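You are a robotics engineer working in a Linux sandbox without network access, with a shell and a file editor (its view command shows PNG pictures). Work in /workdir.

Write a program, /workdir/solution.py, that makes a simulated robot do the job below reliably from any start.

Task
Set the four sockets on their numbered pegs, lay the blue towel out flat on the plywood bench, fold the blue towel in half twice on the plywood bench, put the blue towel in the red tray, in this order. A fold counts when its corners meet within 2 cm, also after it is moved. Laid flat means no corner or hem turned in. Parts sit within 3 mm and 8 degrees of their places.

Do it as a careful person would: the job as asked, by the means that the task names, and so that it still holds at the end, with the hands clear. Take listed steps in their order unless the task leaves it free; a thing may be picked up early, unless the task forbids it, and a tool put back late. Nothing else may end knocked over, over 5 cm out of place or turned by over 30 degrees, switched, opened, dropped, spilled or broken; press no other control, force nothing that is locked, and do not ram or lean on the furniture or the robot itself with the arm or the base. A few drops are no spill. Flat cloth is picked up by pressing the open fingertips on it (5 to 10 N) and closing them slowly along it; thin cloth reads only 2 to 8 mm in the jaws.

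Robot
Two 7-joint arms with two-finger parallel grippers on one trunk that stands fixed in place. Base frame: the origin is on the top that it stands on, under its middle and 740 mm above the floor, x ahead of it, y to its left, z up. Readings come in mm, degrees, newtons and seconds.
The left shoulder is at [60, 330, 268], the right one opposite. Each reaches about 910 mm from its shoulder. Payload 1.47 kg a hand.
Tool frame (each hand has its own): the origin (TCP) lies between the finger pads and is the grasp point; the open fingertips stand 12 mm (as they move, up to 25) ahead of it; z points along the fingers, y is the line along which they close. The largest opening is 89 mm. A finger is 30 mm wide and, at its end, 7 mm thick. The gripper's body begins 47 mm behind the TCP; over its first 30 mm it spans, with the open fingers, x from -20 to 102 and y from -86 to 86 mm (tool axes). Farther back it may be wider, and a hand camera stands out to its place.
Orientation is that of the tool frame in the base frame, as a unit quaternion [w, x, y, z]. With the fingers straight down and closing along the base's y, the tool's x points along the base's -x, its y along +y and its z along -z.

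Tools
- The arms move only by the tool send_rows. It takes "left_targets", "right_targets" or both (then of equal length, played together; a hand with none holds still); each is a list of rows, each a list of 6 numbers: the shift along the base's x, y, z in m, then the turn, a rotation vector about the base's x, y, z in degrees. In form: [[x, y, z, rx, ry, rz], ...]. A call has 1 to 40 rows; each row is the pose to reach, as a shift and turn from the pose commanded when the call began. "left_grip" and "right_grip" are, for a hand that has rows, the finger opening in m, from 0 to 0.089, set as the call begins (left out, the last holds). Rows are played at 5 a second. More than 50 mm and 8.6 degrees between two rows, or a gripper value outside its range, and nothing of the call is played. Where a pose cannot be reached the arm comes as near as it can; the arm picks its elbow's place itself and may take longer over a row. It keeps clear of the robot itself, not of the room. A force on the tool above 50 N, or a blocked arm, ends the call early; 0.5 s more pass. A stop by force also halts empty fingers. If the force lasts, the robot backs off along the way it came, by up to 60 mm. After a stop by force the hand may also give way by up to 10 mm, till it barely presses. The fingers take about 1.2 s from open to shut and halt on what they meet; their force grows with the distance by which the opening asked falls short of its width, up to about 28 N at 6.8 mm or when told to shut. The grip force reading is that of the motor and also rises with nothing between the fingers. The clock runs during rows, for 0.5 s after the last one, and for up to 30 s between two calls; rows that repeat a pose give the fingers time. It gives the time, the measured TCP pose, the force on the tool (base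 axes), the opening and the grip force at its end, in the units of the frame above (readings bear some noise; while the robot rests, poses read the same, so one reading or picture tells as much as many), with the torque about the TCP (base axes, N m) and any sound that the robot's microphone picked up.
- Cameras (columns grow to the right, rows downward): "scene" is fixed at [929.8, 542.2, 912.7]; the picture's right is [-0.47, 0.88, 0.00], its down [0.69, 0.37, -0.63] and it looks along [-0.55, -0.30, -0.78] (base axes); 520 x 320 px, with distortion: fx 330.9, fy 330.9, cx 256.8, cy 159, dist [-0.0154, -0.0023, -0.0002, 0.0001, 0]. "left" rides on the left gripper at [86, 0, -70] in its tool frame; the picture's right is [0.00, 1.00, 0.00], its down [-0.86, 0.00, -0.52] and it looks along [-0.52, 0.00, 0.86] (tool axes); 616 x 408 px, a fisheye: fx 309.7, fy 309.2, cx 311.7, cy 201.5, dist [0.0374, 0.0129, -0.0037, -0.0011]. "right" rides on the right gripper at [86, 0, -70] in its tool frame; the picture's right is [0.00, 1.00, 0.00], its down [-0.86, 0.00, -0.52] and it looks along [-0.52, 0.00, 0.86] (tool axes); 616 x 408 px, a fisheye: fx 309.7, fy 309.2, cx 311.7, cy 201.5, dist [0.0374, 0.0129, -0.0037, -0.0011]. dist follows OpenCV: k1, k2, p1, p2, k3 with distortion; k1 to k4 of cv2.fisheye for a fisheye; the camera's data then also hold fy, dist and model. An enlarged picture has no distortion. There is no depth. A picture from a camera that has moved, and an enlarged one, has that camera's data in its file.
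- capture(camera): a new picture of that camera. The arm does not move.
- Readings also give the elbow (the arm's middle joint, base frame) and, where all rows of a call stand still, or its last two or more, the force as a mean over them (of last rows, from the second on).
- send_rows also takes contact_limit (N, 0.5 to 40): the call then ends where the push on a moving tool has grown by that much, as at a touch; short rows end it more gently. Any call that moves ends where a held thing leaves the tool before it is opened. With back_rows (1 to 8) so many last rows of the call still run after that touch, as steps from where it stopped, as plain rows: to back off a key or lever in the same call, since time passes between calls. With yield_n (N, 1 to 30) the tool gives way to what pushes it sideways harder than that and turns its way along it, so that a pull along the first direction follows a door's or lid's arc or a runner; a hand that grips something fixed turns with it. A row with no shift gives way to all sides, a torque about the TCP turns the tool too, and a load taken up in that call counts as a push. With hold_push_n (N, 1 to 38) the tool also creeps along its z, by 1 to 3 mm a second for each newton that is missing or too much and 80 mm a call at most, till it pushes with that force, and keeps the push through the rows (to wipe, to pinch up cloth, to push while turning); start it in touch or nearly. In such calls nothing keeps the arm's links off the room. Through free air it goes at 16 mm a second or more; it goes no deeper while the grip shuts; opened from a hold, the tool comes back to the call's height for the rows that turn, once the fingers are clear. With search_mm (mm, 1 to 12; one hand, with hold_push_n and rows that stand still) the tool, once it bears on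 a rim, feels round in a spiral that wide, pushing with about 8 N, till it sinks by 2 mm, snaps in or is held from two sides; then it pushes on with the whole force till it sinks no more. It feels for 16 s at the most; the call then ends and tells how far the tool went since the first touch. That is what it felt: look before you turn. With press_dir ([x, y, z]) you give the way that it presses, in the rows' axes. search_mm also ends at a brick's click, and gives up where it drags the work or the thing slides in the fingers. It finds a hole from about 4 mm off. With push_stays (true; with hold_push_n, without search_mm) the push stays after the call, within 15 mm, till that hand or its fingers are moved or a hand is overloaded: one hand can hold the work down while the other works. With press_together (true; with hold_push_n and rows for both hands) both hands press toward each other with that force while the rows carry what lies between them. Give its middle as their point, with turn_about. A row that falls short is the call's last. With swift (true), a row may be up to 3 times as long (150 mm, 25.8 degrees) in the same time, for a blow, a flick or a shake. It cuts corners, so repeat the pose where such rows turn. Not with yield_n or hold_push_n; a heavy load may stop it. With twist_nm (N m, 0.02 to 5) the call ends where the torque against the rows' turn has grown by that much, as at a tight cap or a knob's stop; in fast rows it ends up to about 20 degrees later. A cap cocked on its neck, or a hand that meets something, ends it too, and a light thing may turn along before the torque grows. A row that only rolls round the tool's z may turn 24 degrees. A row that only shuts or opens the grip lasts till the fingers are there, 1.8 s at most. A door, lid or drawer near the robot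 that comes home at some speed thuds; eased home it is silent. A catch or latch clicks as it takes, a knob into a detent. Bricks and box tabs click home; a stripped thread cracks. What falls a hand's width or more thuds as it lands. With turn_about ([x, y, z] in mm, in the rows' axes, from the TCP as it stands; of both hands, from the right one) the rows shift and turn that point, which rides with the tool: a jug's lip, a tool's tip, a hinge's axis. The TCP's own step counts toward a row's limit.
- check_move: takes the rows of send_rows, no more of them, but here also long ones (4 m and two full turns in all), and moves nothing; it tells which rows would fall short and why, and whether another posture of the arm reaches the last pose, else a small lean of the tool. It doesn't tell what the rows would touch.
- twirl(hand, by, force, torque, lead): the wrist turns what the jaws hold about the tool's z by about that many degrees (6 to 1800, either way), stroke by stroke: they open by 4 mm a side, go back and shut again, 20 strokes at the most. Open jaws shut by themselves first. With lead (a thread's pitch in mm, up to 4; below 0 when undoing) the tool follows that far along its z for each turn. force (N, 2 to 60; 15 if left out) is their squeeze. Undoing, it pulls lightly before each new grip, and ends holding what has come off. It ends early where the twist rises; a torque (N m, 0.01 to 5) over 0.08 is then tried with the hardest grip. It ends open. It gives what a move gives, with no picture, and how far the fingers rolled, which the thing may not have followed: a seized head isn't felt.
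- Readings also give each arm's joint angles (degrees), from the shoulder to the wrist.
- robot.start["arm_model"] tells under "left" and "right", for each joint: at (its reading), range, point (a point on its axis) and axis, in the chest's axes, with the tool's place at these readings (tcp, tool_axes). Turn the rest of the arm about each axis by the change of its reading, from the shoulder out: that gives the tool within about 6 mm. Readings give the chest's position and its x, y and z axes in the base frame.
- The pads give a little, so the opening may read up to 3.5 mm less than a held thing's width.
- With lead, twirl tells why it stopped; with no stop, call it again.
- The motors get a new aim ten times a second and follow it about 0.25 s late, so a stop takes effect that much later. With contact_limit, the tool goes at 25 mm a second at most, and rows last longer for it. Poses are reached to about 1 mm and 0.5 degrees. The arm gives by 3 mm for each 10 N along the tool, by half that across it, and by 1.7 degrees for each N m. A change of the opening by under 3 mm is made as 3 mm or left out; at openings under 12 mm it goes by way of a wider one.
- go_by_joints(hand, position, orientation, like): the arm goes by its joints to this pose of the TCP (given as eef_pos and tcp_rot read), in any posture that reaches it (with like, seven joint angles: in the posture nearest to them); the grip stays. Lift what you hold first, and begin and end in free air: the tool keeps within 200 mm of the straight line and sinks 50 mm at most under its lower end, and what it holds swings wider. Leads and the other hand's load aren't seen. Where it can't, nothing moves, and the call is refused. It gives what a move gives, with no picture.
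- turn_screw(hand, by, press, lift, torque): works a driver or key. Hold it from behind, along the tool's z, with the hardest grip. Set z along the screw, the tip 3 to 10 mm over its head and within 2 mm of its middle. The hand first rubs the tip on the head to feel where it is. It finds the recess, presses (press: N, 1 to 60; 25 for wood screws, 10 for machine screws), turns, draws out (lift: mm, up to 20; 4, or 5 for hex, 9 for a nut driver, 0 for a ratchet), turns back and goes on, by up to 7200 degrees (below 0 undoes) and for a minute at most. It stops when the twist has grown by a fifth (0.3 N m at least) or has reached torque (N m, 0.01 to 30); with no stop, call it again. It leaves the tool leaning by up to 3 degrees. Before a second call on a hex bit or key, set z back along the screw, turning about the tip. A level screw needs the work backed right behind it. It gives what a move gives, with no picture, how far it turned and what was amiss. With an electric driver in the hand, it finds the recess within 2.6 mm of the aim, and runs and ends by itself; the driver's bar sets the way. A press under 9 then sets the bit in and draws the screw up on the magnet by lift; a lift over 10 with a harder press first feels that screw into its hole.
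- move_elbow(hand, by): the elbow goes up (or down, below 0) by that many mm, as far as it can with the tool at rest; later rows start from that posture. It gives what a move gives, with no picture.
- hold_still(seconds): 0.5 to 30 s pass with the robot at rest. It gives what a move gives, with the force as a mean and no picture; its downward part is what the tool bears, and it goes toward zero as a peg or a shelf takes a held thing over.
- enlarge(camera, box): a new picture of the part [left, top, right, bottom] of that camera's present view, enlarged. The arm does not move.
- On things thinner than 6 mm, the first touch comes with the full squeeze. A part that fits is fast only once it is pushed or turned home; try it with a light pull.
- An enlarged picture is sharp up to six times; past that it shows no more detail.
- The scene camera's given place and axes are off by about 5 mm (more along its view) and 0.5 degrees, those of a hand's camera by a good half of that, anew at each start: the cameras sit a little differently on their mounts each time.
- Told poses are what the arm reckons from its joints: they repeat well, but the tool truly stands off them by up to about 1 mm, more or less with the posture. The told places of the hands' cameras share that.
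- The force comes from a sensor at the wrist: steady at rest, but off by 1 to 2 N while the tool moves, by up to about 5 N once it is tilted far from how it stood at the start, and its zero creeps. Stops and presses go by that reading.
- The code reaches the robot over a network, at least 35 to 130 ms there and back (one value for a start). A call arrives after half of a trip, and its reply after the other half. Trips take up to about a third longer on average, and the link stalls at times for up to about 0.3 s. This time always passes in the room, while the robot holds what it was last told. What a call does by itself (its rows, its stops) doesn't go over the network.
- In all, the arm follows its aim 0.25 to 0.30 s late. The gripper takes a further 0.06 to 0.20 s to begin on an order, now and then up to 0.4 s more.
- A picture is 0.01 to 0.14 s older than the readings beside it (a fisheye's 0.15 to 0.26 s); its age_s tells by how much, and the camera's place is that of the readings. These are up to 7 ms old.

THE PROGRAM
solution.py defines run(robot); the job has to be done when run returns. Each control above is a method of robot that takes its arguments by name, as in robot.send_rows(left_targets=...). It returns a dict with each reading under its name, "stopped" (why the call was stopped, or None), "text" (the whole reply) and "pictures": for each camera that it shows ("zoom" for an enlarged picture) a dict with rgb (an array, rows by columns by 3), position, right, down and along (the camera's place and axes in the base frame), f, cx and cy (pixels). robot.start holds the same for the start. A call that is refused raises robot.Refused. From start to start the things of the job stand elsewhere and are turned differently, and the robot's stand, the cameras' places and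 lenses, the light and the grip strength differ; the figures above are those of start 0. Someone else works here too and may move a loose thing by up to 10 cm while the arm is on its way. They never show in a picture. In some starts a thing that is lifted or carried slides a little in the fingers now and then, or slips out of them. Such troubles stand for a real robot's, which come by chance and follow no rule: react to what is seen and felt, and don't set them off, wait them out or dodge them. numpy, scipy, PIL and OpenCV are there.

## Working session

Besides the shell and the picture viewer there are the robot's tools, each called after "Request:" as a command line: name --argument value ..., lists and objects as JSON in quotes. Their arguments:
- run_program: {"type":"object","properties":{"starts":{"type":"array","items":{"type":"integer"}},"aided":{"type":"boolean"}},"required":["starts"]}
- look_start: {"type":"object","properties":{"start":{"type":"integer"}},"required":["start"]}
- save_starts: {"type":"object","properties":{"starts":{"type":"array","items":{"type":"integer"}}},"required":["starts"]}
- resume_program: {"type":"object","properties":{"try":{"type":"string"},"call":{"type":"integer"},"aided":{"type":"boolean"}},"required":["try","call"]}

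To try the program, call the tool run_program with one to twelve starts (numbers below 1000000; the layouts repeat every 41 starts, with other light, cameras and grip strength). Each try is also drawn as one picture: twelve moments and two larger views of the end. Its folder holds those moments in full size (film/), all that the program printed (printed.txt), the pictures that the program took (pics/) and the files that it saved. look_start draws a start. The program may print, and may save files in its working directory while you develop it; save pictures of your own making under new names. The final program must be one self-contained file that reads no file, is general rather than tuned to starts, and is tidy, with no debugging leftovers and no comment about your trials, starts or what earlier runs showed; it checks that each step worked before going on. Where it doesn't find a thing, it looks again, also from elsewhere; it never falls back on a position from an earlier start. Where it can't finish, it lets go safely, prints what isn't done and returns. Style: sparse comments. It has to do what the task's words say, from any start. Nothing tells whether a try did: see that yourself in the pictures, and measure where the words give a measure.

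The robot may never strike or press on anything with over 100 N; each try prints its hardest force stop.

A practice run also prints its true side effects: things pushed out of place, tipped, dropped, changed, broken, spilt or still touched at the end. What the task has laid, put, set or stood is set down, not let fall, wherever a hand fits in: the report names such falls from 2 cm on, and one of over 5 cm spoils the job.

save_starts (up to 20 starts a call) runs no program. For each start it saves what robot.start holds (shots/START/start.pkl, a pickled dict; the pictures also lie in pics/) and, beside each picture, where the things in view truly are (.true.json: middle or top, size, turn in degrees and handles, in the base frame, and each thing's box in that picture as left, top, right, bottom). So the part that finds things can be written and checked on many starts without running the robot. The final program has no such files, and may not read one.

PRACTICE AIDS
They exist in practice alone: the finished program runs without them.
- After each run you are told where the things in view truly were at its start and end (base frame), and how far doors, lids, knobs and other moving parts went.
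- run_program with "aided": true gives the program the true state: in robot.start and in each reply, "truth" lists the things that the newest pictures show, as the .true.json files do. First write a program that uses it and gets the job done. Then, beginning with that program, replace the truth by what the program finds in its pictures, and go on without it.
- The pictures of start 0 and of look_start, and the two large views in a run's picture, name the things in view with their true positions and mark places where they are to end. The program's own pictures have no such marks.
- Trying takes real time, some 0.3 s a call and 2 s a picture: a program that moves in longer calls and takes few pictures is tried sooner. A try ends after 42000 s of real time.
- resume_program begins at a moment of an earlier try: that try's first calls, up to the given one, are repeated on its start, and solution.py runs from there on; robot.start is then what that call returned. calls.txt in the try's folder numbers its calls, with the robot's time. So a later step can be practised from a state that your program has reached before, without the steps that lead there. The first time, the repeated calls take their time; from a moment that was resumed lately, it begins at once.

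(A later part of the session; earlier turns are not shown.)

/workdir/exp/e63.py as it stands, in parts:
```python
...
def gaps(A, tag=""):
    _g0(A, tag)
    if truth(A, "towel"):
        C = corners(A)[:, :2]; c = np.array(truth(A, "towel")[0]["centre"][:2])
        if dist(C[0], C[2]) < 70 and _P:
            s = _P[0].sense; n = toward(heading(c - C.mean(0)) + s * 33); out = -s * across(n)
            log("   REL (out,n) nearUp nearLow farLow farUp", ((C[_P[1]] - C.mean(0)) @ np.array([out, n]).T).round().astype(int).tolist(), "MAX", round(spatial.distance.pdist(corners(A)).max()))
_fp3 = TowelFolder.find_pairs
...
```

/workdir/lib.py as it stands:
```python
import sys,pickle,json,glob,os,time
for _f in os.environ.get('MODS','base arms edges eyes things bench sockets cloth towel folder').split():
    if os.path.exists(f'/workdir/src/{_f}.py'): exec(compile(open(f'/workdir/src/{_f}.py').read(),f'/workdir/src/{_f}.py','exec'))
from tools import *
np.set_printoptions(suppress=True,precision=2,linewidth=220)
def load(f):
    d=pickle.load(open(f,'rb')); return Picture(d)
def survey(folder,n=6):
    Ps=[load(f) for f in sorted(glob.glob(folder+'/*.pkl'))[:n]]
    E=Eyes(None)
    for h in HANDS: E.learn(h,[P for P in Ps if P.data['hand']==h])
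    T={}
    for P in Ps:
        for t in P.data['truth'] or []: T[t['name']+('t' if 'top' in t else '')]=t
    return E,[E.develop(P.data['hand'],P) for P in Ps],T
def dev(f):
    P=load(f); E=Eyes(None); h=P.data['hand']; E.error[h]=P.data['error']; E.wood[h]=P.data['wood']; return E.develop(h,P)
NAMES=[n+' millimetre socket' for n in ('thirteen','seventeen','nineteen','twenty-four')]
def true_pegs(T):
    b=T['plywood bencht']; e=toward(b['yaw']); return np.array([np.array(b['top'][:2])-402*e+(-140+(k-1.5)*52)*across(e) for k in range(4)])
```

Request:
run_program --starts '[300,301,302,303,304,305,306,307,308,309,310,325]'

```text
start 300: the program ran to its end; ended at 902 s after 561 calls; force stops 0; side effects: none; picture: runs/135_start300/film.png
truly, at the start (base frame, mm): thirteen millimetre socket middle [444.0, -233.0, 19.0], turned 101.0 degrees; seventeen millimetre socket middle [431.0, -165.0, 19.0], turned -53.0 degrees; nineteen millimetre socket middle [367.0, -175.0, 19.0], turned -102.0 degrees; twenty-four millimetre socket middle [262.0, -132.0, 19.0], turned -151.0 degrees; blue towel middle [294.0, 134.0, 15.0], its own corners [[261.0, 77.0, 2.0], [385.0, 172.0, 1.0], [333.0, 204.0, 15.0], [176.0, 36.0, 1.0]], 25% lying open; plywood bench top [150.0, 100.0, 0.0], turned 90.0 degrees; red tray top [254.0, 539.0, 4.0], turned 78.0 degrees
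truly, at the end (base frame, mm): thirteen millimetre socket middle [369.0, -302.0, 31.0], turned 90.0 degrees; seventeen millimetre socket middle [316.0, -302.0, 31.0], turned -90.0 degrees; nineteen millimetre socket middle [264.0, -302.0, 31.0], turned -89.0 degrees; twenty-four millimetre socket middle [212.0, -302.0, 31.0], turned 179.0 degrees; blue towel middle [260.0, 560.0, 8.0], its own corners [[345.0, 458.0, 5.0], [352.0, 463.0, 5.0], [336.0, 453.0, 5.0], [338.0, 462.0, 10.0]], 27% lying open; plywood bench top [150.0, 100.0, 0.0], turned 90.0 degrees; red tray top [254.0, 539.0, 4.0], turned 78.0 degrees; red tray middle [254.0, 539.0, 15.0], turned 78.0 degrees

start 301: the program ran to its end; ended at 1326 s after 817 calls; force stops 0; side effects: none; picture: runs/135_start301/film.png
truly, at the start (base frame, mm): thirteen millimetre socket middle [90.0, 134.0, 19.0], turned 127.0 degrees; seventeen millimetre socket middle [275.0, -70.0, 19.0], turned -131.0 degrees; nineteen millimetre socket middle [252.0, -143.0, 19.0], turned 142.0 degrees; twenty-four millimetre socket middle [233.0, 24.0, 19.0], turned 109.0 degrees; blue towel middle [422.0, 105.0, 16.0], its own corners [[363.0, 70.0, 1.0], [525.0, 89.0, 1.0], [504.0, 141.0, 20.0], [260.0, 86.0, 1.0]], 26% lying open; plywood bench top [318.0, 247.0, 0.0], turned 45.0 degrees; red tray top [636.0, 456.0, 4.0], turned 31.0 degrees; red tray middle [636.0, 456.0, 15.0], turned 31.0 degrees
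truly, at the end (base frame, mm): thirteen millimetre socket middle [189.0, -191.0, 31.0], turned -135.0 degrees; seventeen millimetre socket middle [151.0, -154.0, 31.0], turned -134.0 degrees; nineteen millimetre socket middle [114.0, -117.0, 31.0], turned -135.0 degrees; twenty-four millimetre socket middle [78.0, -80.0, 31.0], turned 135.0 degrees; blue towel middle [409.0, 83.0, 3.0], its own corners [[639.0, 162.0, 1.0], [363.0, -158.0, 2.0], [149.0, 22.0, 3.0], [471.0, 302.0, 18.0]], 90% lying open; plywood bench top [318.0, 247.0, 0.0], turned 45.0 degrees; red tray top [636.0, 456.0, 4.0], turned 31.0 degrees
Not done: laying out, folding and stowing the towel (the towel is not laid out and folded).

start 302: the program ran to its end; ended at 698 s after 438 calls; force stops 0; side effects: none; picture: runs/135_start302/film.png
truly, at the start (base frame, mm): thirteen millimetre socket middle [274.0, -134.0, 19.0], turned 176.0 degrees; seventeen millimetre socket middle [322.0, -169.0, 19.0], turned -43.0 degrees; nineteen millimetre socket middle [178.0, -2.0, 19.0], turned -141.0 degrees; twenty-four millimetre socket middle [275.0, -12.0, 19.0], turned -76.0 degrees; blue towel middle [454.0, 199.0, 16.0], its own corners [[399.0, 185.0, 1.0], [552.0, 162.0, 1.0], [541.0, 212.0, 27.0], [292.0, 212.0, 1.0]], 27% lying open; plywood bench top [318.0, 247.0, 0.0], turned 45.0 degrees; red tray top [605.0, 472.0, 4.0], turned 49.0 degrees; red tray middle [605.0, 472.0, 15.0], turned 49.0 degrees
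truly, at the end (base frame, mm): thirteen millimetre socket middle [188.0, -191.0, 31.0], turned 134.0 degrees; seventeen millimetre socket middle [151.0, -154.0, 31.0], turned -44.0 degrees; nineteen millimetre socket middle [115.0, -117.0, 31.0], turned -135.0 degrees; twenty-four millimetre socket middle [78.0, -80.0, 31.0], turned -45.0 degrees; blue towel middle [613.0, 481.0, 8.0], its own corners [[485.0, 501.0, 5.0], [483.0, 502.0, 7.0], [482.0, 499.0, 9.0], [487.0, 503.0, 10.0]], 26% lying open; plywood bench top [318.0, 247.0, 0.0], turned 45.0 degrees; red tray top [605.0, 472.0, 4.0], turned 49.0 degrees

start 303: the program ran to its end; ended at 503 s after 325 calls; force stops 0; side effects: none; picture: runs/135_start303/film.png
truly, at the start (base frame, mm): thirteen millimetre socket middle [261.0, -151.0, 19.0], turned 103.0 degrees; seventeen millimetre socket middle [82.0, 85.0, 19.0], turned -2.0 degrees; nineteen millimetre socket middle [268.0, 5.0, 19.0], turned 109.0 degrees; twenty-four millimetre socket middle [331.0, -14.0, 19.0], turned -90.0 degrees; blue towel middle [447.0, 113.0, 17.0], its own corners [[406.0, 62.0, 2.0], [556.0, 136.0, 1.0], [513.0, 189.0, 28.0], [306.0, 65.0, 1.0]], 26% lying open; plywood bench top [318.0, 247.0, 0.0], turned 45.0 degrees; red tray top [611.0, 393.0, 4.0], turned 54.0 degrees; red tray middle [611.0, 393.0, 15.0], turned 54.0 degrees
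truly, at the end (base frame, mm): thirteen millimetre socket middle [188.0, -191.0, 31.0], turned 135.0 degrees; seventeen millimetre socket middle [152.0, -154.0, 31.0], turned 45.0 degrees; nineteen millimetre socket middle [114.0, -117.0, 31.0], turned 136.0 degrees; twenty-four millimetre socket middle [77.0, -81.0, 31.0], turned -46.0 degrees; blue towel middle [620.0, 407.0, 8.0], its own corners [[496.0, 401.0, 5.0], [491.0, 404.0, 6.0], [485.0, 413.0, 9.0], [491.0, 419.0, 11.0]], 26% lying open; plywood bench top [318.0, 247.0, 0.0], turned 45.0 degrees; red tray top [611.0, 393.0, 4.0], turned 54.0 degrees

start 304: the program ran to its end; ended at 564 s after 377 calls; force stops 0; side effects: none; picture: runs/135_start304/film.png
truly, at the start (base frame, mm): thirteen millimetre socket middle [343.0, -196.0, 19.0], turned -128.0 degrees; seventeen millimetre socket middle [368.0, -134.0, 19.0], turned 174.0 degrees; nineteen millimetre socket middle [84.0, -220.0, 19.0], turned 65.0 degrees; twenty-four millimetre socket middle [267.0, -134.0, 19.0], turned -107.0 degrees; blue towel middle [312.0, 106.0, 16.0], its own corners [[297.0, 49.0, 1.0], [398.0, 173.0, 1.0], [345.0, 195.0, 23.0], [218.0, 18.0, 1.0]], 24% lying open; plywood bench top [150.0, 100.0, 0.0], turned 90.0 degrees; red tray top [301.0, 484.0, 4.0], turned 102.0 degrees
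truly, at the end (base frame, mm): thirteen millimetre socket middle [369.0, -301.0, 31.0], turned 180.0 degrees; seventeen millimetre socket middle [317.0, -302.0, 31.0], turned -180.0 degrees; nineteen millimetre socket middle [264.0, -302.0, 31.0], turned 91.0 degrees; twenty-four millimetre socket middle [212.0, -302.0, 31.0], turned -91.0 degrees; blue towel middle [296.0, 504.0, 8.0], its own corners [[413.0, 448.0, 5.0], [418.0, 445.0, 7.0], [408.0, 439.0, 8.0], [405.0, 439.0, 10.0]], 26% lying open; plywood bench top [150.0, 100.0, 0.0], turned 90.0 degrees; red tray top [301.0, 484.0, 4.0], turned 102.0 degrees; red tray middle [301.0, 484.0, 15.0], turned 102.0 degrees

start 305: the program ran to its end; ended at 782 s after 491 calls; force stops 0; side effects: none; picture: runs/135_start305/film.png
truly, at the start (base frame, mm): thirteen millimetre socket middle [402.0, -35.0, 19.0], turned 120.0 degrees; seventeen millimetre socket middle [212.0, 4.0, 19.0], turned -160.0 degrees; nineteen millimetre socket middle [115.0, 97.0, 19.0], turned -18.0 degrees; twenty-four millimetre socket middle [65.0, 183.0, 19.0], turned -94.0 degrees; blue towel middle [419.0, 176.0, 18.0], its own corners [[400.0, 136.0, 1.0], [522.0, 219.0, 1.0], [466.0, 252.0, 17.0], [282.0, 109.0, 1.0]], 26% lying open; plywood bench top [318.0, 247.0, 0.0], turned 45.0 degrees; red tray top [609.0, 362.0, 4.0], turned 56.0 degrees; red tray middle [609.0, 362.0, 15.0], turned 56.0 degrees
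truly, at the end (base frame, mm): thirteen millimetre socket middle [188.0, -190.0, 31.0], turned 135.0 degrees; seventeen millimetre socket middle [151.0, -154.0, 31.0], turned -136.0 degrees; nineteen millimetre socket middle [114.0, -117.0, 31.0], turned 135.0 degrees; twenty-four millimetre socket middle [78.0, -81.0, 31.0], turned -45.0 degrees; blue towel middle [613.0, 373.0, 8.0], its own corners [[481.0, 372.0, 9.0], [495.0, 378.0, 20.0], [484.0, 364.0, 7.0], [482.0, 366.0, 8.0]], 26% lying open; plywood bench top [318.0, 247.0, 0.0], turned 45.0 degrees; red tray top [609.0, 362.0, 4.0], turned 56.0 degrees

start 306: the program ran to its end; ended at 522 s after 325 calls; force stops 0; side effects: none; picture: runs/135_start306/film.png
truly, at the start (base frame, mm): thirteen millimetre socket middle [132.0, 129.0, 19.0], turned 171.0 degrees; seventeen millimetre socket middle [303.0, -152.0, 19.0], turned 165.0 degrees; nineteen millimetre socket middle [112.0, 24.0, 19.0], turned -125.0 degrees; twenty-four millimetre socket middle [275.0, -78.0, 19.0], turned -110.0 degrees; blue towel middle [420.0, 200.0, 16.0], its own corners [[365.0, 160.0, 1.0], [530.0, 192.0, 1.0], [497.0, 244.0, 26.0], [264.0, 178.0, 1.0]], 26% lying open; plywood bench top [318.0, 247.0, 0.0], turned 45.0 degrees; red tray top [601.0, 451.0, 4.0], turned 57.0 degrees; red tray middle [601.0, 451.0, 15.0], turned 57.0 degrees
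truly, at the end (base frame, mm): thirteen millimetre socket middle [188.0, -191.0, 31.0], turned -136.0 degrees; seventeen millimetre socket middle [151.0, -154.0, 31.0], turned -135.0 degrees; nineteen millimetre socket middle [115.0, -117.0, 31.0], turned -134.0 degrees; twenty-four millimetre socket middle [78.0, -80.0, 31.0], turned -45.0 degrees; blue towel middle [610.0, 469.0, 8.0], its own corners [[484.0, 463.0, 12.0], [479.0, 454.0, 7.0], [479.0, 460.0, 7.0], [481.0, 455.0, 5.0]], 26% lying open; plywood bench top [318.0, 247.0, 0.0], turned 45.0 degrees; red tray top [601.0, 451.0, 4.0], turned 57.0 degrees

start 307: the program ran to its end; ended at 499 s after 316 calls; force stops 0; side effects: none; picture: runs/135_start307/film.png
truly, at the start (base frame, mm): thirteen millimetre socket middle [322.0, -184.0, 19.0], turned -16.0 degrees; seventeen millimetre socket middle [144.0, 4.0, 19.0], turned -141.0 degrees; nineteen millimetre socket middle [280.0, -61.0, 19.0], turned -169.0 degrees; twenty-four millimetre socket middle [153.0, 123.0, 19.0], turned 68.0 degrees; blue towel middle [359.0, 200.0, 16.0], its own corners [[314.0, 148.0, 1.0], [469.0, 200.0, 1.0], [438.0, 251.0, 29.0], [197.0, 129.0, 2.0]], 27% lying open; plywood bench top [318.0, 247.0, 0.0], turned 45.0 degrees; red tray top [650.0, 520.0, 4.0], turned 73.0 degrees
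truly, at the end (base frame, mm): thirteen millimetre socket middle [188.0, -190.0, 31.0], turned -46.0 degrees; seventeen millimetre socket middle [151.0, -154.0, 31.0], turned -135.0 degrees; nineteen millimetre socket middle [115.0, -117.0, 31.0], turned -134.0 degrees; twenty-four millimetre socket middle [78.0, -80.0, 31.0], turned 135.0 degrees; blue towel middle [654.0, 529.0, 10.0], its own corners [[534.0, 500.0, 11.0], [531.0, 485.0, 7.0], [528.0, 497.0, 8.0], [529.0, 482.0, 5.0]], 25% lying open; plywood bench top [318.0, 247.0, 0.0], turned 45.0 degrees; red tray top [650.0, 520.0, 4.0], turned 73.0 degrees

start 308: the program ran to its end; ended at 1292 s after 779 calls; force stops 0; side effects: shop towel on the floor; picture: runs/135_start308/film.png
truly, at the start (base frame, mm): thirteen millimetre socket middle [201.0, -143.0, 19.0], turned -180.0 degrees; seventeen millimetre socket middle [111.0, -35.0, 19.0], turned -163.0 degrees; nineteen millimetre socket middle [179.0, -80.0, 19.0], turned 21.0 degrees; twenty-four millimetre socket middle [3.0, -168.0, 19.0], turned 146.0 degrees; blue towel middle [233.0, 107.0, 15.0], its own corners [[260.0, 45.0, 1.0], [274.0, 206.0, 1.0], [219.0, 193.0, 26.0], [201.0, -44.0, 1.0]], 26% lying open; plywood bench top [150.0, 100.0, 0.0], turned 90.0 degrees; red tray top [193.0, 534.0, 4.0], turned 83.0 degrees
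truly, at the end (base frame, mm): thirteen millimetre socket middle [369.0, -302.0, 31.0], turned -180.0 degrees; seventeen millimetre socket middle [316.0, -302.0, 31.0], turned 179.0 degrees; nineteen millimetre socket middle [264.0, -302.0, 31.0], turned 1.0 degrees; twenty-four millimetre socket middle [213.0, -302.0, 31.0], turned 90.0 degrees; blue towel middle [539.0, 365.0, -726.0], its own corners [[468.0, 462.0, -722.0], [460.0, 405.0, -726.0], [589.0, 487.0, -739.0], [650.0, 383.0, -739.0]], 25% lying open; plywood bench top [150.0, 100.0, 0.0], turned 90.0 degrees; red tray top [193.0, 534.0, 4.0], turned 83.0 degrees; red tray middle [193.0, 534.0, 15.0], turned 83.0 degrees
Not done: laying out, folding and stowing the towel (the towel is not laid out and folded).

start 309: the program ran to its end; ended at 1475 s after 916 calls; force stops 0; side effects: none; picture: runs/135_start309/film.png
truly, at the start (base frame, mm): thirteen millimetre socket middle [286.0, -77.0, 19.0], turned -67.0 degrees; seventeen millimetre socket middle [221.0, -107.0, 19.0], turned 162.0 degrees; nineteen millimetre socket middle [104.0, 46.0, 19.0], turned -40.0 degrees; twenty-four millimetre socket middle [250.0, 15.0, 19.0], turned 100.0 degrees; blue towel middle [388.0, 137.0, 15.0], its own corners [[341.0, 90.0, 1.0], [496.0, 142.0, 1.0], [457.0, 190.0, 21.0], [248.0, 119.0, 1.0]], 24% lying open; plywood bench top [318.0, 247.0, 0.0], turned 45.0 degrees; red tray top [615.0, 488.0, 4.0], turned 48.0 degrees
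truly, at the end (base frame, mm): thirteen millimetre socket middle [188.0, -190.0, 31.0], turned -44.0 degrees; seventeen millimetre socket middle [151.0, -154.0, 31.0], turned 135.0 degrees; nineteen millimetre socket middle [114.0, -117.0, 31.0], turned 47.0 degrees; twenty-four millimetre socket middle [78.0, -80.0, 31.0], turned 135.0 degrees; blue towel middle [619.0, 497.0, 8.0], its own corners [[492.0, 514.0, 11.0], [495.0, 515.0, 16.0], [487.0, 505.0, 5.0], [507.0, 512.0, 7.0]], 26% lying open; plywood bench top [318.0, 247.0, 0.0], turned 45.0 degrees; red tray top [615.0, 488.0, 4.0], turned 48.0 degrees

start 310: the program ran to its end; ended at 533 s after 336 calls; force stops 0; side effects: none; picture: runs/135_start310/film.png
truly, at the start (base frame, mm): thirteen millimetre socket middle [208.0, -118.0, 19.0], turned -111.0 degrees; seventeen millimetre socket middle [349.0, -188.0, 19.0], turned 175.0 degrees; nineteen millimetre socket middle [124.0, 86.0, 19.0], turned 55.0 degrees; twenty-four millimetre socket middle [268.0, -139.0, 19.0], turned 83.0 degrees; blue towel middle [347.0, 130.0, 17.0], its own corners [[301.0, 80.0, 1.0], [458.0, 134.0, 1.0], [419.0, 188.0, 31.0], [195.0, 91.0, 1.0]], 26% lying open; plywood bench top [318.0, 247.0, 0.0], turned 45.0 degrees; red tray top [616.0, 507.0, 4.0], turned 67.0 degrees; red tray middle [616.0, 507.0, 15.0], turned 67.0 degrees
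truly, at the end (base frame, mm): thirteen millimetre socket middle [188.0, -191.0, 31.0], turned -135.0 degrees; seventeen millimetre socket middle [151.0, -154.0, 31.0], turned -134.0 degrees; nineteen millimetre socket middle [114.0, -117.0, 31.0], turned 134.0 degrees; twenty-four millimetre socket middle [78.0, -80.0, 31.0], turned 135.0 degrees; blue towel middle [618.0, 522.0, 8.0], its own corners [[496.0, 508.0, 11.0], [490.0, 494.0, 10.0], [491.0, 496.0, 7.0], [492.0, 488.0, 5.0]], 26% lying open; plywood bench top [318.0, 247.0, 0.0], turned 45.0 degrees; red tray top [616.0, 507.0, 4.0], turned 67.0 degrees

start 325: the program ran to its end; ended at 682 s after 431 calls; force stops 0; side effects: none; picture: runs/135_start325/film.png
truly, at the start (base frame, mm): thirteen millimetre socket middle [116.0, -76.0, 19.0], turned -174.0 degrees; seventeen millimetre socket middle [322.0, -5.0, 19.0], turned 149.0 degrees; nineteen millimetre socket middle [364.0, 129.0, 19.0], turned 113.0 degrees; twenty-four millimetre socket middle [214.0, -84.0, 19.0], turned -21.0 degrees; blue towel middle [248.0, -260.0, 16.0], its own corners [[258.0, -214.0, 1.0], [170.0, -339.0, 1.0], [242.0, -360.0, 14.0], [343.0, -119.0, 1.0]], 27% lying open; plywood bench top [300.0, -250.0, 0.0], turned -90.0 degrees; red tray top [216.0, -684.0, 4.0], turned -114.0 degrees; red tray middle [216.0, -684.0, 15.0], turned -114.0 degrees
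truly, at the end (base frame, mm): thirteen millimetre socket middle [82.0, 152.0, 31.0], turned 91.0 degrees; seventeen millimetre socket middle [134.0, 152.0, 31.0], turned 179.0 degrees; nineteen millimetre socket middle [186.0, 152.0, 31.0], turned 91.0 degrees; twenty-four millimetre socket middle [238.0, 152.0, 31.0], turned 2.0 degrees; blue towel middle [372.0, -91.0, 2.0], its own corners [[439.0, 170.0, 1.0], [580.0, -259.0, 1.0], [310.0, -352.0, 6.0], [161.0, 73.0, 2.0]], 97% lying open; plywood bench top [300.0, -250.0, 0.0], turned -90.0 degrees; red tray top [216.0, -684.0, 4.0], turned -114.0 degrees; red tray middle [216.0, -684.0, 15.0], turned -114.0 degrees
Not done: laying out, folding and stowing the towel (the towel is not laid out and folded).
```

```bash
cd /workdir; python3 sum.py 135; python3 - <<'E'
import numpy as np
from scipy.spatial.distance import pdist
for k,c in {300:[[345.0, 458.0, 5.0], [352.0, 463.0, 5.0], [336.0, 453.0, 5.0], [338.0, 462.0, 10.0]],302:[[485.0, 501.0, 5.0], [483.0, 502.0, 7.0], [482.0, 499.0, 9.0], [487.0, 503.0, 10.0]],303:[[496.0, 401.0, 5.0], [491.0, 404.0, 6.0], [485.0, 413.0, 9.0], [491.0, 419.0, 11.0]],304:[[413.0, 448.0, 5.0], [418.0, 445.0, 7.0], [408.0, 439.0, 8.0], [405.0, 439.0, 10.0]],305:[[481.0, 372.0, 9.0], [495.0, 378.0, 20.0], [484.0, 364.0, 7.0], [482.0, 366.0, 8.0]],306:[[484.0, 463.0, 12.0], [479.0, 454.0, 7.0], [479.0, 460.0, 7.0], [481.0, 455.0, 5.0]],307:[[534.0, 500.0, 11.0], [531.0, 485.0, 7.0], [528.0, 497.0, 8.0], [529.0, 482.0, 5.0]],309:[[492.0, 514.0, 11.0], [495.0, 515.0, 16.0], [487.0, 505.0, 5.0], [507.0, 512.0, 7.0]],310:[[496.0, 508.0, 11.0], [490.0, 494.0, 10.0], [491.0, 496.0, 7.0], [492.0, 488.0, 5.0]]}.items():
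    print(k,'01 02 03 12 13 23',pdist(c).round(1))
E
for d in runs/135_*; do echo $d $(stat -c %y $d/log.txt | cut -c12-19) $(tail -1 $d/log.txt); done
```

```text
135_start300 S@112 #27:25% GM M !T cannot be lifted there! Gcatch !a move was cut short: right hand out of reach, a! GM catch !a move was cut short: right hand out of reach, a! #48:60% GM unpinch #58:90%/f4.7 spread unpinch #61:99%/f0.5 smooth #64:95%/f0.6 fold #68:26%/m11 stow #72:26%/m10 DONE END 902.0
135_start301 S@123 #27:25% GM unpinch !a move was cut short: right hand out of reach, a! Gcatch !a move was cut short: right hand out of reach, a! Gcatch !a move was cut short: right hand out of reach, a! #37:15% GM M unpinch #57:96%/f3.1 spread unpinch #60:98%/f2.2 spread unpinch #63:98%/f2.2 spread unpinch #66:98%/f2.2 flatten #68:98%/f2.2 GM M M unpinch #92:96%/f3.0 flatten #94:97%/f2.9 spread unpinch #97:95%/f2.0 flatten #99:94%/f3.1 spread unpinch #102:88%/f5.9 spread unpinch #105:92%/f6.2 G!no corner lies open! !end T is not laid out and folded! END 1326.4
135_start302 S@152 #34:27% GM unpinch #47:93%/f3.6 spread unpinch #50:95%/f2.8 flatten #52:95%/f2.6 spread unpinch #55:98%/f0.8 smooth #58:96%/f0.7 fold #62:25%/m5 stow #66:26%/m5 DONE END 698.4
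135_start303 S@115 #27:25% GM unpinch #40:97%/f0.6 smooth #43:98%/f0.6 fold #47:26%/m5 stow #51:26%/m10 DONE END 503.2
135_start304 S@124 #33:24% GM unpinch #46:95%/f2.3 flatten #48:96%/f1.2 flatten #50:98%/f0.6 smooth #53:97%/f0.5 fold #57:26%/m7 stow #61:26%/m7 DONE END 564.1
135_start305 S@175 #34:25% GM M unpinch #54:89%/f5.3 spread unpinch #57:96%/f2.7 flatten #59:96%/f2.5 spread unpinch #62:98%/f1.0 smooth #65:96%/f0.5 fold #69:25%/m5 stow #73:25%/m8 DONE END 781.6
135_start306 S@124 #27:25% GM unpinch #40:98%/f0.6 smooth #43:96%/f0.6 fold #47:26%/m4 stow #51:26%/m6 DONE END 521.7
135_start307 S@114 #27:27% GM unpinch #40:98%/f0.5 smooth #43:94%/f0.8 fold #47:26%/m4 stow #51:25%/m10 DONE END 498.6
135_start308 S@126 #27:25% GM M M M unpinch #54:73% spread !the pinch is empty! #57:73% GM M catch !a move was cut short: right hand out of reach, a! GM M M M unpinch #96:93%/f1.7 flatten #98:97%/f1.5 spread !T slipped! GM !T slipped! !end T is not laid out and folded! END 1292.2
135_start309 S@109 #27:24% GM M unpinch #44:93%/f3.6 spread unpinch #47:98%/f1.5 flatten #49:99%/f1.5 spread unpinch #52:91%/f3.1 spread unpinch #55:100%/f1.3 flatten #57:100%/f1.2 smooth #60:97%/f1.1 fold #64:28% GM M unpinch #94:92%/f2.1 flatten #96:92%/f2.2 spread unpinch #99:91%/f4.0 spread unpinch #102:90%/f6.0 spread unpinch #105:99%/f1.4 smooth #108:96%/f1.3 fold #112:25%/m5 stow #116:26%/m6 DONE END 1474.7
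135_start310 S@119 #27:25% GM unpinch #43:97%/f0.9 smooth #46:94%/f0.7 smooth !T is out of reach! #47:94%/f0.7 fold #51:25%/m4 stow #55:25%/m4 DONE END 533.1
135_start325 S@125 #26:26% GM M M unpinch #44:84% spread !a move was cut short: stopped in row 3 (left han! #47:90%/f5.2 spread unpinch #50:92%/f4.6 spread !T slipped! GM unpinch #64:97%/f0.7 fold !T is out of reach! !end T is not laid out and folded! END 681.8
300 01 02 03 12 13 23 [ 8.6 10.3  9.5 18.9 14.9 10.5]
302 01 02 03 12 13 23 [3.  5.4 5.7 3.7 5.1 6.5]
303 01 02 03 12 13 23 [ 5.9 16.8 19.6 11.2 15.8  8.7]
304 01 02 03 12 13 23 [ 6.2 10.7 13.  11.7 14.6  3.6]
305 01 02 03 12 13 23 [18.8  8.8  6.2 22.  21.4  3. ]
306 01 02 03 12 13 23 [11.4  7.7 11.   6.   3.   5.7]
307 01 02 03 12 13 23 [15.8  7.3 19.6 12.4  4.1 15.3]
309 01 02 03 12 13 23 [ 5.9 11.9 15.7 16.9 15.3 21.3]
310 01 02 03 12 13 23 [15.3 13.6 21.3  3.7  8.1  8.3]
runs/135_start300 12:20:45 END 902.0
runs/135_start301 12:46:18 END 1326.4
runs/135_start302 12:07:55 END 698.4
runs/135_start303 12:01:05 END 503.2
runs/135_start304 12:02:51 END 564.1
runs/135_start305 12:11:45 END 781.6
runs/135_start306 12:01:09 END 521.7
runs/135_start307 12:00:36 END 498.6
runs/135_start308 12:49:41 END 1292.2
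runs/135_start309 12:47:07 END 1474.7
runs/135_start310 12:03:14 END 533.1
runs/135_start325 12:12:43 END 681.8
```

```bash
cd /workdir && grep -E "STEP|TROUBLE|left the tool|Land|BIAS|LOOK|Over" runs/135_start308/log.txt | cut -c1-220 | tail -60
```

```text
[325.9 #43 cpu0.7] lay  -> Land([460. 160.] 90 n [ 1. -0.])
[325.9 #43] STEP take_peak
[338.2 #44] STEP catch
[388.2 #47 cpu1.0] lay  -> Land([240.  20.] 110 n [-0.9 -0.3])
[388.2 #47] STEP take_peak
[395.8 #48] STEP catch
[446.0 #51 cpu0.6] lay  -> Land([220.  60.] 70 n [-0.9  0.3])
[446.0 #51] STEP take_peak
[491.9 #53 cpu0.5] lay  -> Land([420.  40.] 90 n [ 1. -0.])
[491.9 #53] STEP unpinch
[508.8 #54] LOOK Sheet(area 73.3 box 446x274 hid 0 ([ 484. -173.] a87 f9) ([516. 224.] a59 f21) ([475. 228.] a120 f24) ([327. 242.] a94 f5) ([ 211. -187.] a89 f5)) misfit [79, 95, 170] faults [7.6 1.9 3.8 7.8]
   BIAS -1.0 -59
[508.8 #54] STEP spread
[542.1 #56] TROUBLE in take: the pinch is empty
[542.1 #56] TROUBLE in spread: the pinch is empty
[561.5 #57] LOOK Sheet(area 73.3 box 452x268 hid 0 ([ 474. -176.] a88 f10) ([518. 221.] a64 f19) ([326. 239.] a120 f14) ([ 207. -177.] a96 f4)) misfit [75, 90, 160] faults [7.5 2.2 3.6 7.7]
   BIAS -1.0 -55
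[578.8 #58] STEP gather
[578.8 #58] STEP catch
[612.7 #61] STEP catch
[675.1 #67 cpu0.7] lay  -> Land([460. 160.] 90 n [ 1. -0.])
[675.1 #67] STEP take_peak
[687.6 #68] STEP catch
[733.4 #71 cpu0.7] lay  -> Land([460. 160.] 90 n [ 1. -0.])
[733.4 #71] STEP take_peak
[744.4 #72] STEP catch
[801.3 #75] TROUBLE in gather: a move was cut short: right hand out of reach, approached as far as the arm can
[804.3 #75] STEP gather
[804.3 #75] STEP catch
[865.9 #81 cpu0.7] lay  -> Land([460. 160.] 90 n [ 1. -0.])
[865.9 #81] STEP take_peak
[873.2 #82] STEP catch
[922.9 #85 cpu0.7] lay  -> Land([460. 160.] 90 n [ 1. -0.])
[922.9 #85] STEP take_peak
[933.3 #86] STEP catch
[983.5 #89 cpu0.7] lay  -> Land([220.  60.] 70 n [-0.9  0.3])
[983.5 #89] STEP take_peak
[991.1 #90] STEP catch
[1042.5 #93 cpu0.7] lay  -> Land([220.  60.] 70 n [-0.9  0.3])
[1042.5 #93] STEP take_peak
[1087.8 #95 cpu0.7] lay  -> Land([420.   0.] 90 n [ 1. -0.])
[1087.8 #95] STEP unpinch
[1103.5 #96] LOOK Sheet(area 92.7 box 460x286 hid 0 ([ 466. -208.] a87 f6) ([475. 225.] a100 f6) ([210. 256.] a84 f6) ([ 199. -191.] a100 f14)) misfit [26, 87, 133] faults [1.7 1.6 1.5 1.7]
   BIAS 1.0 30
[1103.5 #96] STEP flatten
[1126.0 #98] LOOK Sheet(area 97.2 box 457x291 hid 0 ([ 470. -205.] a89 f5) ([498. 237.] a92 f3) ([212. 259.] a86 f4) ([ 202. -188.] a102 f11)) misfit [17, 95, 141] faults [0.8 1.5 1.4 0.3]
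   BIAS 1.0 13
[1126.0 #98] STEP spread
   HALT stopped in row 1 (right hand): the held thing left the tool; the commanded pose is now the measured one  {'contact_limit': 2.2} l t 1153.6 [471.6 216.7 330.8] [-48.  -0.   0.] F [0.1 0.2 0.3] w 1.9 23.4 q [-35 -1
   HALT stopped in row 1 (right hand): the held thing left the tool; the commanded pose is now the measured one  {'contact_limit': 2.2} r t 1153.6 [ 447.8 -182.3  331.1] [41.  0.  0.] F [ 0.3 -0.3 -0.4] w 0.0 3.4 q [ 98 
[1154.5 #100] TROUBLE in spread: the towel slipped
[1157.5 #100] STEP gather
[1157.5 #100] STEP catch
[1190.8 #103] STEP catch
[1248.3 #109 cpu0.9] lay  -> Land([460. 160.] 90 n [ 1. -0.])
[1248.3 #109] STEP take_peak
   HALT stopped in row 1 (right hand): the held thing left the tool; the commanded pose is now the measured one  {'contact_limit': 2.2} l t 1275.7 [466.8 430.6 334.4] [90.  0. -0.] F [-0.2  0.   0.9] w 1.9 24.7 q [-77 -2
   HALT stopped in row 1 (right hand): the held thing left the tool; the commanded pose is now the measured one  {'contact_limit': 2.2} r t 1275.7 [334.4  30.5 329.8] [110.  -0.  -0.] F [ 0.2 -0.3  0. ] w 0.0 13.9 q [ 37
[1276.8 #111] TROUBLE in gather: the towel slipped
TROUBLE end the towel is not laid out and folded
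```

```bash
cd /workdir && K=1 H=160 python3 looks.py 4 135_300:68,72 135_303:47,51 135_305:69,73 135_307:47,51 135_309:112,116 135_310:51,55 135_304:57,61 135_306:47,51; grep -h "REL (out" runs/13[234]_*/log.txt | head -0; for d in runs/13[234]_*; do if grep -q "STEP DONE" $d/log.txt; then echo $d; grep -B1 "REL (out" $d/log.txt | grep -v "^--" | sed -e 's/ T \[\[.*//' | paste - - | sed -e 's/nearUp nearLow farLow farUp//' | cut -c1-150; fi; done
```

```text
runs/132_start116
   preslip	   REL (out,n)  [[10, -1], [-3, 5], [0, -1], [-7, -3]] MAX 29
   turn_over	   REL (out,n)  [[7, -4], [-1, 4], [1, 1], [-6, -1]] MAX 13
	   REL (out,n)  [[7, -4], [-1, 4], [1, 1], [-6, -1]] MAX 13
   bite	   REL (out,n)  [[5, -5], [-2, 3], [2, 2], [-5, 1]] MAX 13
   preslip	   REL (out,n)  [[-4, 2], [4, -2], [-2, 4], [2, -4]] MAX 12
   carry	   REL (out,n)  [[-4, 3], [3, -5], [-1, 7], [2, -5]] MAX 14
	   REL (out,n)  [[-4, 3], [3, -5], [-1, 7], [2, -5]] MAX 14
runs/132_start117
   preslip	   REL (out,n)  [[-1, 4], [11, -2], [-8, -1], [-3, -1]] MAX 36
   turn_over	   REL (out,n)  [[2, 0], [6, -2], [-7, 1], [-1, 1]] MAX 14
	   REL (out,n)  [[2, 0], [6, -2], [-7, 1], [-1, 1]] MAX 14
   bite	   REL (out,n)  [[1, -2], [4, -4], [-5, 3], [0, 3]] MAX 13
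   preslip	   REL (out,n)  [[1, -1], [-5, 2], [4, -4], [0, 3]] MAX 13
   carry	   REL (out,n)  [[-1, -3], [-5, 1], [4, -4], [1, 5]] MAX 13
	   REL (out,n)  [[-1, -3], [-5, 1], [4, -4], [1, 5]] MAX 13
runs/132_start121
   preslip	   REL (out,n)  [[14, -2], [1, 4], [-4, 0], [-10, -2]] MAX 36
   turn_over	   REL (out,n)  [[9, -3], [1, 0], [-2, 3], [-7, 0]] MAX 17
	   REL (out,n)  [[9, -3], [1, 0], [-2, 3], [-7, 0]] MAX 17
   bite	   REL (out,n)  [[6, -4], [0, -1], [-2, 3], [-5, 2]] MAX 16
   preslip	   REL (out,n)  [[-4, 5], [1, -1], [1, 2], [2, -5]] MAX 15
   carry	   REL (out,n)  [[-3, 4], [1, -5], [-2, 6], [3, -5]] MAX 13
	   REL (out,n)  [[-3, 4], [1, -5], [-2, 6], [3, -5]] MAX 13
runs/132_start122
   preslip	   REL (out,n)  [[9, -2], [-3, 15], [0, -5], [-6, -8]] MAX 29
   turn_over	   REL (out,n)  [[4, -4], [0, 11], [2, -2], [-5, -5]] MAX 16
	   REL (out,n)  [[4, -4], [0, 11], [2, -2], [-5, -5]] MAX 16
   bite	   REL (out,n)  [[2, -4], [-3, 8], [3, 0], [-3, -4]] MAX 13
   preslip	   REL (out,n)  [[-3, -1], [10, 0], [-5, 4], [-3, -4]] MAX 16
   carry	   REL (out,n)  [[-3, -2], [7, -1], [-3, 7], [-2, -4]] MAX 14
	   REL (out,n)  [[-3, -2], [7, -1], [-3, 7], [-2, -4]] MAX 14
runs/132_start124
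   preslip	   REL (out,n)  [[-4, 8], [8, -2], [-8, -4], [3, -2]] MAX 32
   turn_over	   REL (out,n)  [[0, 2], [3, -2], [-7, 0], [4, 1]] MAX 11
	   REL (out,n)  [[0, 2], [3, -2], [-7, 0], [4, 1]] MAX 11
   bite	   REL (out,n)  [[-1, 0], [3, -2], [-6, 1], [4, 1]] MAX 13
   preslip	   REL (out,n)  [[3, -2], [-4, 0], [2, -4], [-2, 6]] MAX 13
   carry	   REL (out,n)  [[3, -4], [-2, -2], [3, -5], [-4, 11]] MAX 17
	   REL (out,n)  [[3, -4], [-2, -2], [3, -5], [-4, 11]] MAX 17
runs/132_start128
   preslip	   REL (out,n)  [[-3, 3], [11, -2], [-8, 1], [0, -2]] MAX 35
   turn_over	   REL (out,n)  [[-2, -1], [6, -4], [-6, 4], [2, 1]] MAX 14
	   REL (out,n)  [[-2, -1], [6, -4], [-6, 4], [2, 1]] MAX 14
   bite	   REL (out,n)  [[-2, -1], [4, -4], [-5, 5], [3, 1]] MAX 14
   preslip	   REL (out,n)  [[3, -3], [-5, 2], [5, -3], [-3, 4]] MAX 13
   carry	   REL (out,n)  [[2, -6], [-5, 2], [7, -3], [-4, 8]] MAX 16
	   REL (out,n)  [[2, -6], [-5, 2], [7, -3], [-4, 8]] MAX 16
runs/133_start130
   preslip	   REL (out,n)  [[19, 2], [-5, 9], [-2, -6], [-12, -5]] MAX 36
   turn_over	   REL (out,n)  [[15, -1], [-4, 4], [0, -2], [-10, -1]] MAX 27
	   REL (out,n)  [[15, -1], [-4, 4], [0, -2], [-10, -1]] MAX 27
   bite	   REL (out,n)  [[7, -5], [-2, 3], [1, 0], [-6, 2]] MAX 18
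   preslip	   REL (out,n)  [[-10, 1], [5, -1], [1, 2], [4, -2]] MAX 18
   carry	   REL (out,n)  [[-6, 2], [3, -5], [-1, 8], [5, -5]] MAX 15
	   REL (out,n)  [[-6, 2], [3, -5], [-1, 8], [5, -5]] MAX 15
runs/133_start131
   preslip	   REL (out,n)  [[-4, 3], [14, -2], [-11, 1], [1, -3]] MAX 39
   turn_over	   REL (out,n)  [[-4, 1], [9, -4], [-9, 4], [4, 0]] MAX 20
	   REL (out,n)  [[-4, 1], [9, -4], [-9, 4], [4, 0]] MAX 20
   bite	   REL (out,n)  [[-4, 0], [7, -5], [-8, 5], [5, 0]] MAX 19
   preslip	   REL (out,n)  [[6, -5], [-8, 4], [7, -4], [-4, 5]] MAX 19
   carry	   REL (out,n)  [[5, -10], [-6, 3], [7, -4], [-6, 11]] MAX 25
	   REL (out,n)  [[5, -10], [-6, 3], [7, -4], [-6, 11]] MAX 25
runs/133_start135
   preslip	   REL (out,n)  [[10, -2], [3, 1], [-6, 1], [-7, -1]] MAX 34
   turn_over	   REL (out,n)  [[6, -3], [2, 0], [-3, 3], [-4, 1]] MAX 12
	   REL (out,n)  [[6, -3], [2, 0], [-3, 3], [-4, 1]] MAX 12
   bite	   REL (out,n)  [[4, -5], [1, -2], [-2, 5], [-3, 1]] MAX 11
   preslip	   REL (out,n)  [[-5, 1], [2, -1], [3, 2], [0, -2]] MAX 7
   carry	   REL (out,n)  [[-4, 1], [0, -3], [3, 5], [1, -3]] MAX 10
	   REL (out,n)  [[-4, 1], [0, -3], [3, 5], [1, -3]] MAX 10
runs/133_start137
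   preslip	   REL (out,n)  [[10, -2], [3, 3], [-4, 1], [-9, -2]] MAX 33
   turn_over	   REL (out,n)  [[6, -4], [2, 0], [-2, 3], [-7, 0]] MAX 13
	   REL (out,n)  [[6, -4], [2, 0], [-2, 3], [-7, 0]] MAX 13
   bite	   REL (out,n)  [[4, -4], [2, -1], [-1, 4], [-5, 1]] MAX 11
   preslip	   REL (out,n)  [[-4, 2], [0, -1], [0, 2], [4, -3]] MAX 12
   carry	   REL (out,n)  [[-3, 1], [-1, -2], [0, 5], [4, -4]] MAX 10
	   REL (out,n)  [[-3, 1], [-1, -2], [0, 5], [4, -4]] MAX 10
runs/133_start138
   preslip	   REL (out,n)  [[4, 0], [-1, 8], [0, -4], [-3, -4]] MAX 29
   turn_over	   REL (out,n)  [[0, -2], [0, 5], [1, -1], [-1, -2]] MAX 12
	   REL (out,n)  [[0, -2], [0, 5], [1, -1], [-1, -2]] MAX 12
   bite	   REL (out,n)  [[-1, -1], [-1, 4], [2, -1], [0, -2]] MAX 7
   preslip	   REL (out,n)  [[0, -2], [8, -1], [-3, 3], [-4, 0]] MAX 12
   carry	   REL (out,n)  [[1, -4], [5, -4], [-3, 6], [-3, 1]] MAX 15
	   REL (out,n)  [[1, -4], [5, -4], [-3, 6], [-3, 1]] MAX 15
runs/133_start141
   preslip	   REL (out,n)  [[8, 0], [0, 5], [-1, -3], [-7, -3]] MAX 33
   turn_over	   REL (out,n)  [[2, 0], [-1, 3], [3, -1], [-4, -1]] MAX 7
	   REL (out,n)  [[2, 0], [-1, 3], [3, -1], [-4, -1]] MAX 7
   bite	   REL (out,n)  [[0, -1], [-1, 2], [3, 0], [-2, -1]] MAX 8
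   preslip	   REL (out,n)  [[1, 0], [5, -1], [-4, 4], [-2, -2]] MAX 10
   carry	   REL (out,n)  [[-1, 0], [2, -3], [-2, 6], [1, -3]] MAX 13
	   REL (out,n)  [[-1, 0], [2, -3], [-2, 6], [1, -3]] MAX 13
runs/134_start205
   preslip	   REL (out,n)  [[7, 2], [2, 4], [-7, -3], [-2, -2]] MAX 34
   turn_over	   REL (out,n)  [[3, 0], [2, 1], [-5, -1], [0, 0]] MAX 11
	   REL (out,n)  [[3, 0], [2, 1], [-5, -1], [0, 0]] MAX 11
   bite	   REL (out,n)  [[1, -2], [0, 0], [-2, 1], [1, 1]] MAX 4
   preslip	   REL (out,n)  [[-3, -1], [4, -1], [-1, 1], [-1, 1]] MAX 7
   carry	   REL (out,n)  [[-3, -2], [3, -2], [-1, 3], [1, 1]] MAX 9
	   REL (out,n)  [[-3, -2], [3, -2], [-1, 3], [1, 1]] MAX 9
runs/134_start206
   preslip	   REL (out,n)  [[12, -2], [-3, 3], [1, 0], [-9, -1]] MAX 35
   turn_over	   REL (out,n)  [[7, -4], [-2, -1], [2, 3], [-7, 2]] MAX 16
	   REL (out,n)  [[7, -4], [-2, -1], [2, 3], [-7, 2]] MAX 16
   bite	   REL (out,n)  [[6, -6], [-2, -1], [2, 3], [-6, 4]] MAX 16
   preslip	   REL (out,n)  [[-8, 3], [2, -3], [0, 4], [5, -4]] MAX 16
   carry	   REL (out,n)  [[-6, 1], [3, -5], [-2, 8], [5, -4]] MAX 16
	   REL (out,n)  [[-6, 1], [3, -5], [-2, 8], [5, -4]] MAX 16
runs/134_start208
   preslip	   REL (out,n)  [[6, -1], [-1, 5], [-2, -2], [-4, -2]] MAX 32
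   turn_over	   REL (out,n)  [[2, -3], [1, 2], [0, 1], [-2, 0]] MAX 11
	   REL (out,n)  [[2, -3], [1, 2], [0, 1], [-2, 0]] MAX 11
   bite	   REL (out,n)  [[1, -3], [-1, 0], [2, 2], [-2, 1]] MAX 8
   preslip	   REL (out,n)  [[-3, -1], [3, -2], [0, 4], [-1, -2]] MAX 7
   carry	   REL (out,n)  [[-2, 0], [1, -2], [0, 6], [1, -3]] MAX 10
	   REL (out,n)  [[-2, 0], [1, -2], [0, 6], [1, -3]] MAX 10
runs/134_start209
   preslip	   REL (out,n)  [[8, -1], [3, 5], [-5, -2], [-7, -2]] MAX 34
   turn_over	   REL (out,n)  [[4, -3], [2, 1], [-2, 1], [-4, 0]] MAX 9
	   REL (out,n)  [[4, -3], [2, 1], [-2, 1], [-4, 0]] MAX 9
   bite	   REL (out,n)  [[3, -3], [1, 0], [-1, 3], [-3, 1]] MAX 7
   preslip	   REL (out,n)  [[-4, 1], [2, 0], [-1, 1], [2, -2]] MAX 8
   carry	   REL (out,n)  [[-3, 0], [1, -3], [-1, 4], [2, -1]] MAX 11
	   REL (out,n)  [[-3, 0], [1, -3], [-1, 4], [2, -1]] MAX 11
runs/134_start218
   preslip	   REL (out,n)  [[9, 0], [3, 7], [-5, -3], [-8, -4]] MAX 40
   turn_over	   REL (out,n)  [[3, -6], [1, 2], [-1, 2], [-4, 1]] MAX 10
	   REL (out,n)  [[3, -6], [1, 2], [-1, 2], [-4, 1]] MAX 10
   bite	   REL (out,n)  [[3, -5], [2, 0], [-1, 4], [-3, 2]] MAX 10
   preslip	   REL (out,n)  [[-7, 1], [0, 0], [4, 0], [3, -1]] MAX 11
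   carry	   REL (out,n)  [[-5, -1], [-2, 1], [3, 2], [4, -2]] MAX 10
	   REL (out,n)  [[-5, -1], [-2, 1], [3, 2], [4, -2]] MAX 10
runs/134_start235
   preslip	   REL (out,n)  [[9, 0], [3, 6], [-5, -2], [-6, -4]] MAX 37
   turn_over	   REL (out,n)  [[1, -5], [1, 0], [-1, 3], [-1, 2]] MAX 9
	   REL (out,n)  [[1, -5], [1, 0], [-1, 3], [-1, 2]] MAX 9
   bite	   REL (out,n)  [[-1, -4], [1, -3], [2, 4], [-3, 2]] MAX 10
   preslip	   REL (out,n)  [[-1, 0], [-3, 1], [1, 2], [2, -2]] MAX 8
   carry	   REL (out,n)  [[-2, -3], [-6, -3], [4, 6], [4, -1]] MAX 15
	   REL (out,n)  [[-2, -3], [-6, -3], [4, 6], [4, -1]] MAX 15
```

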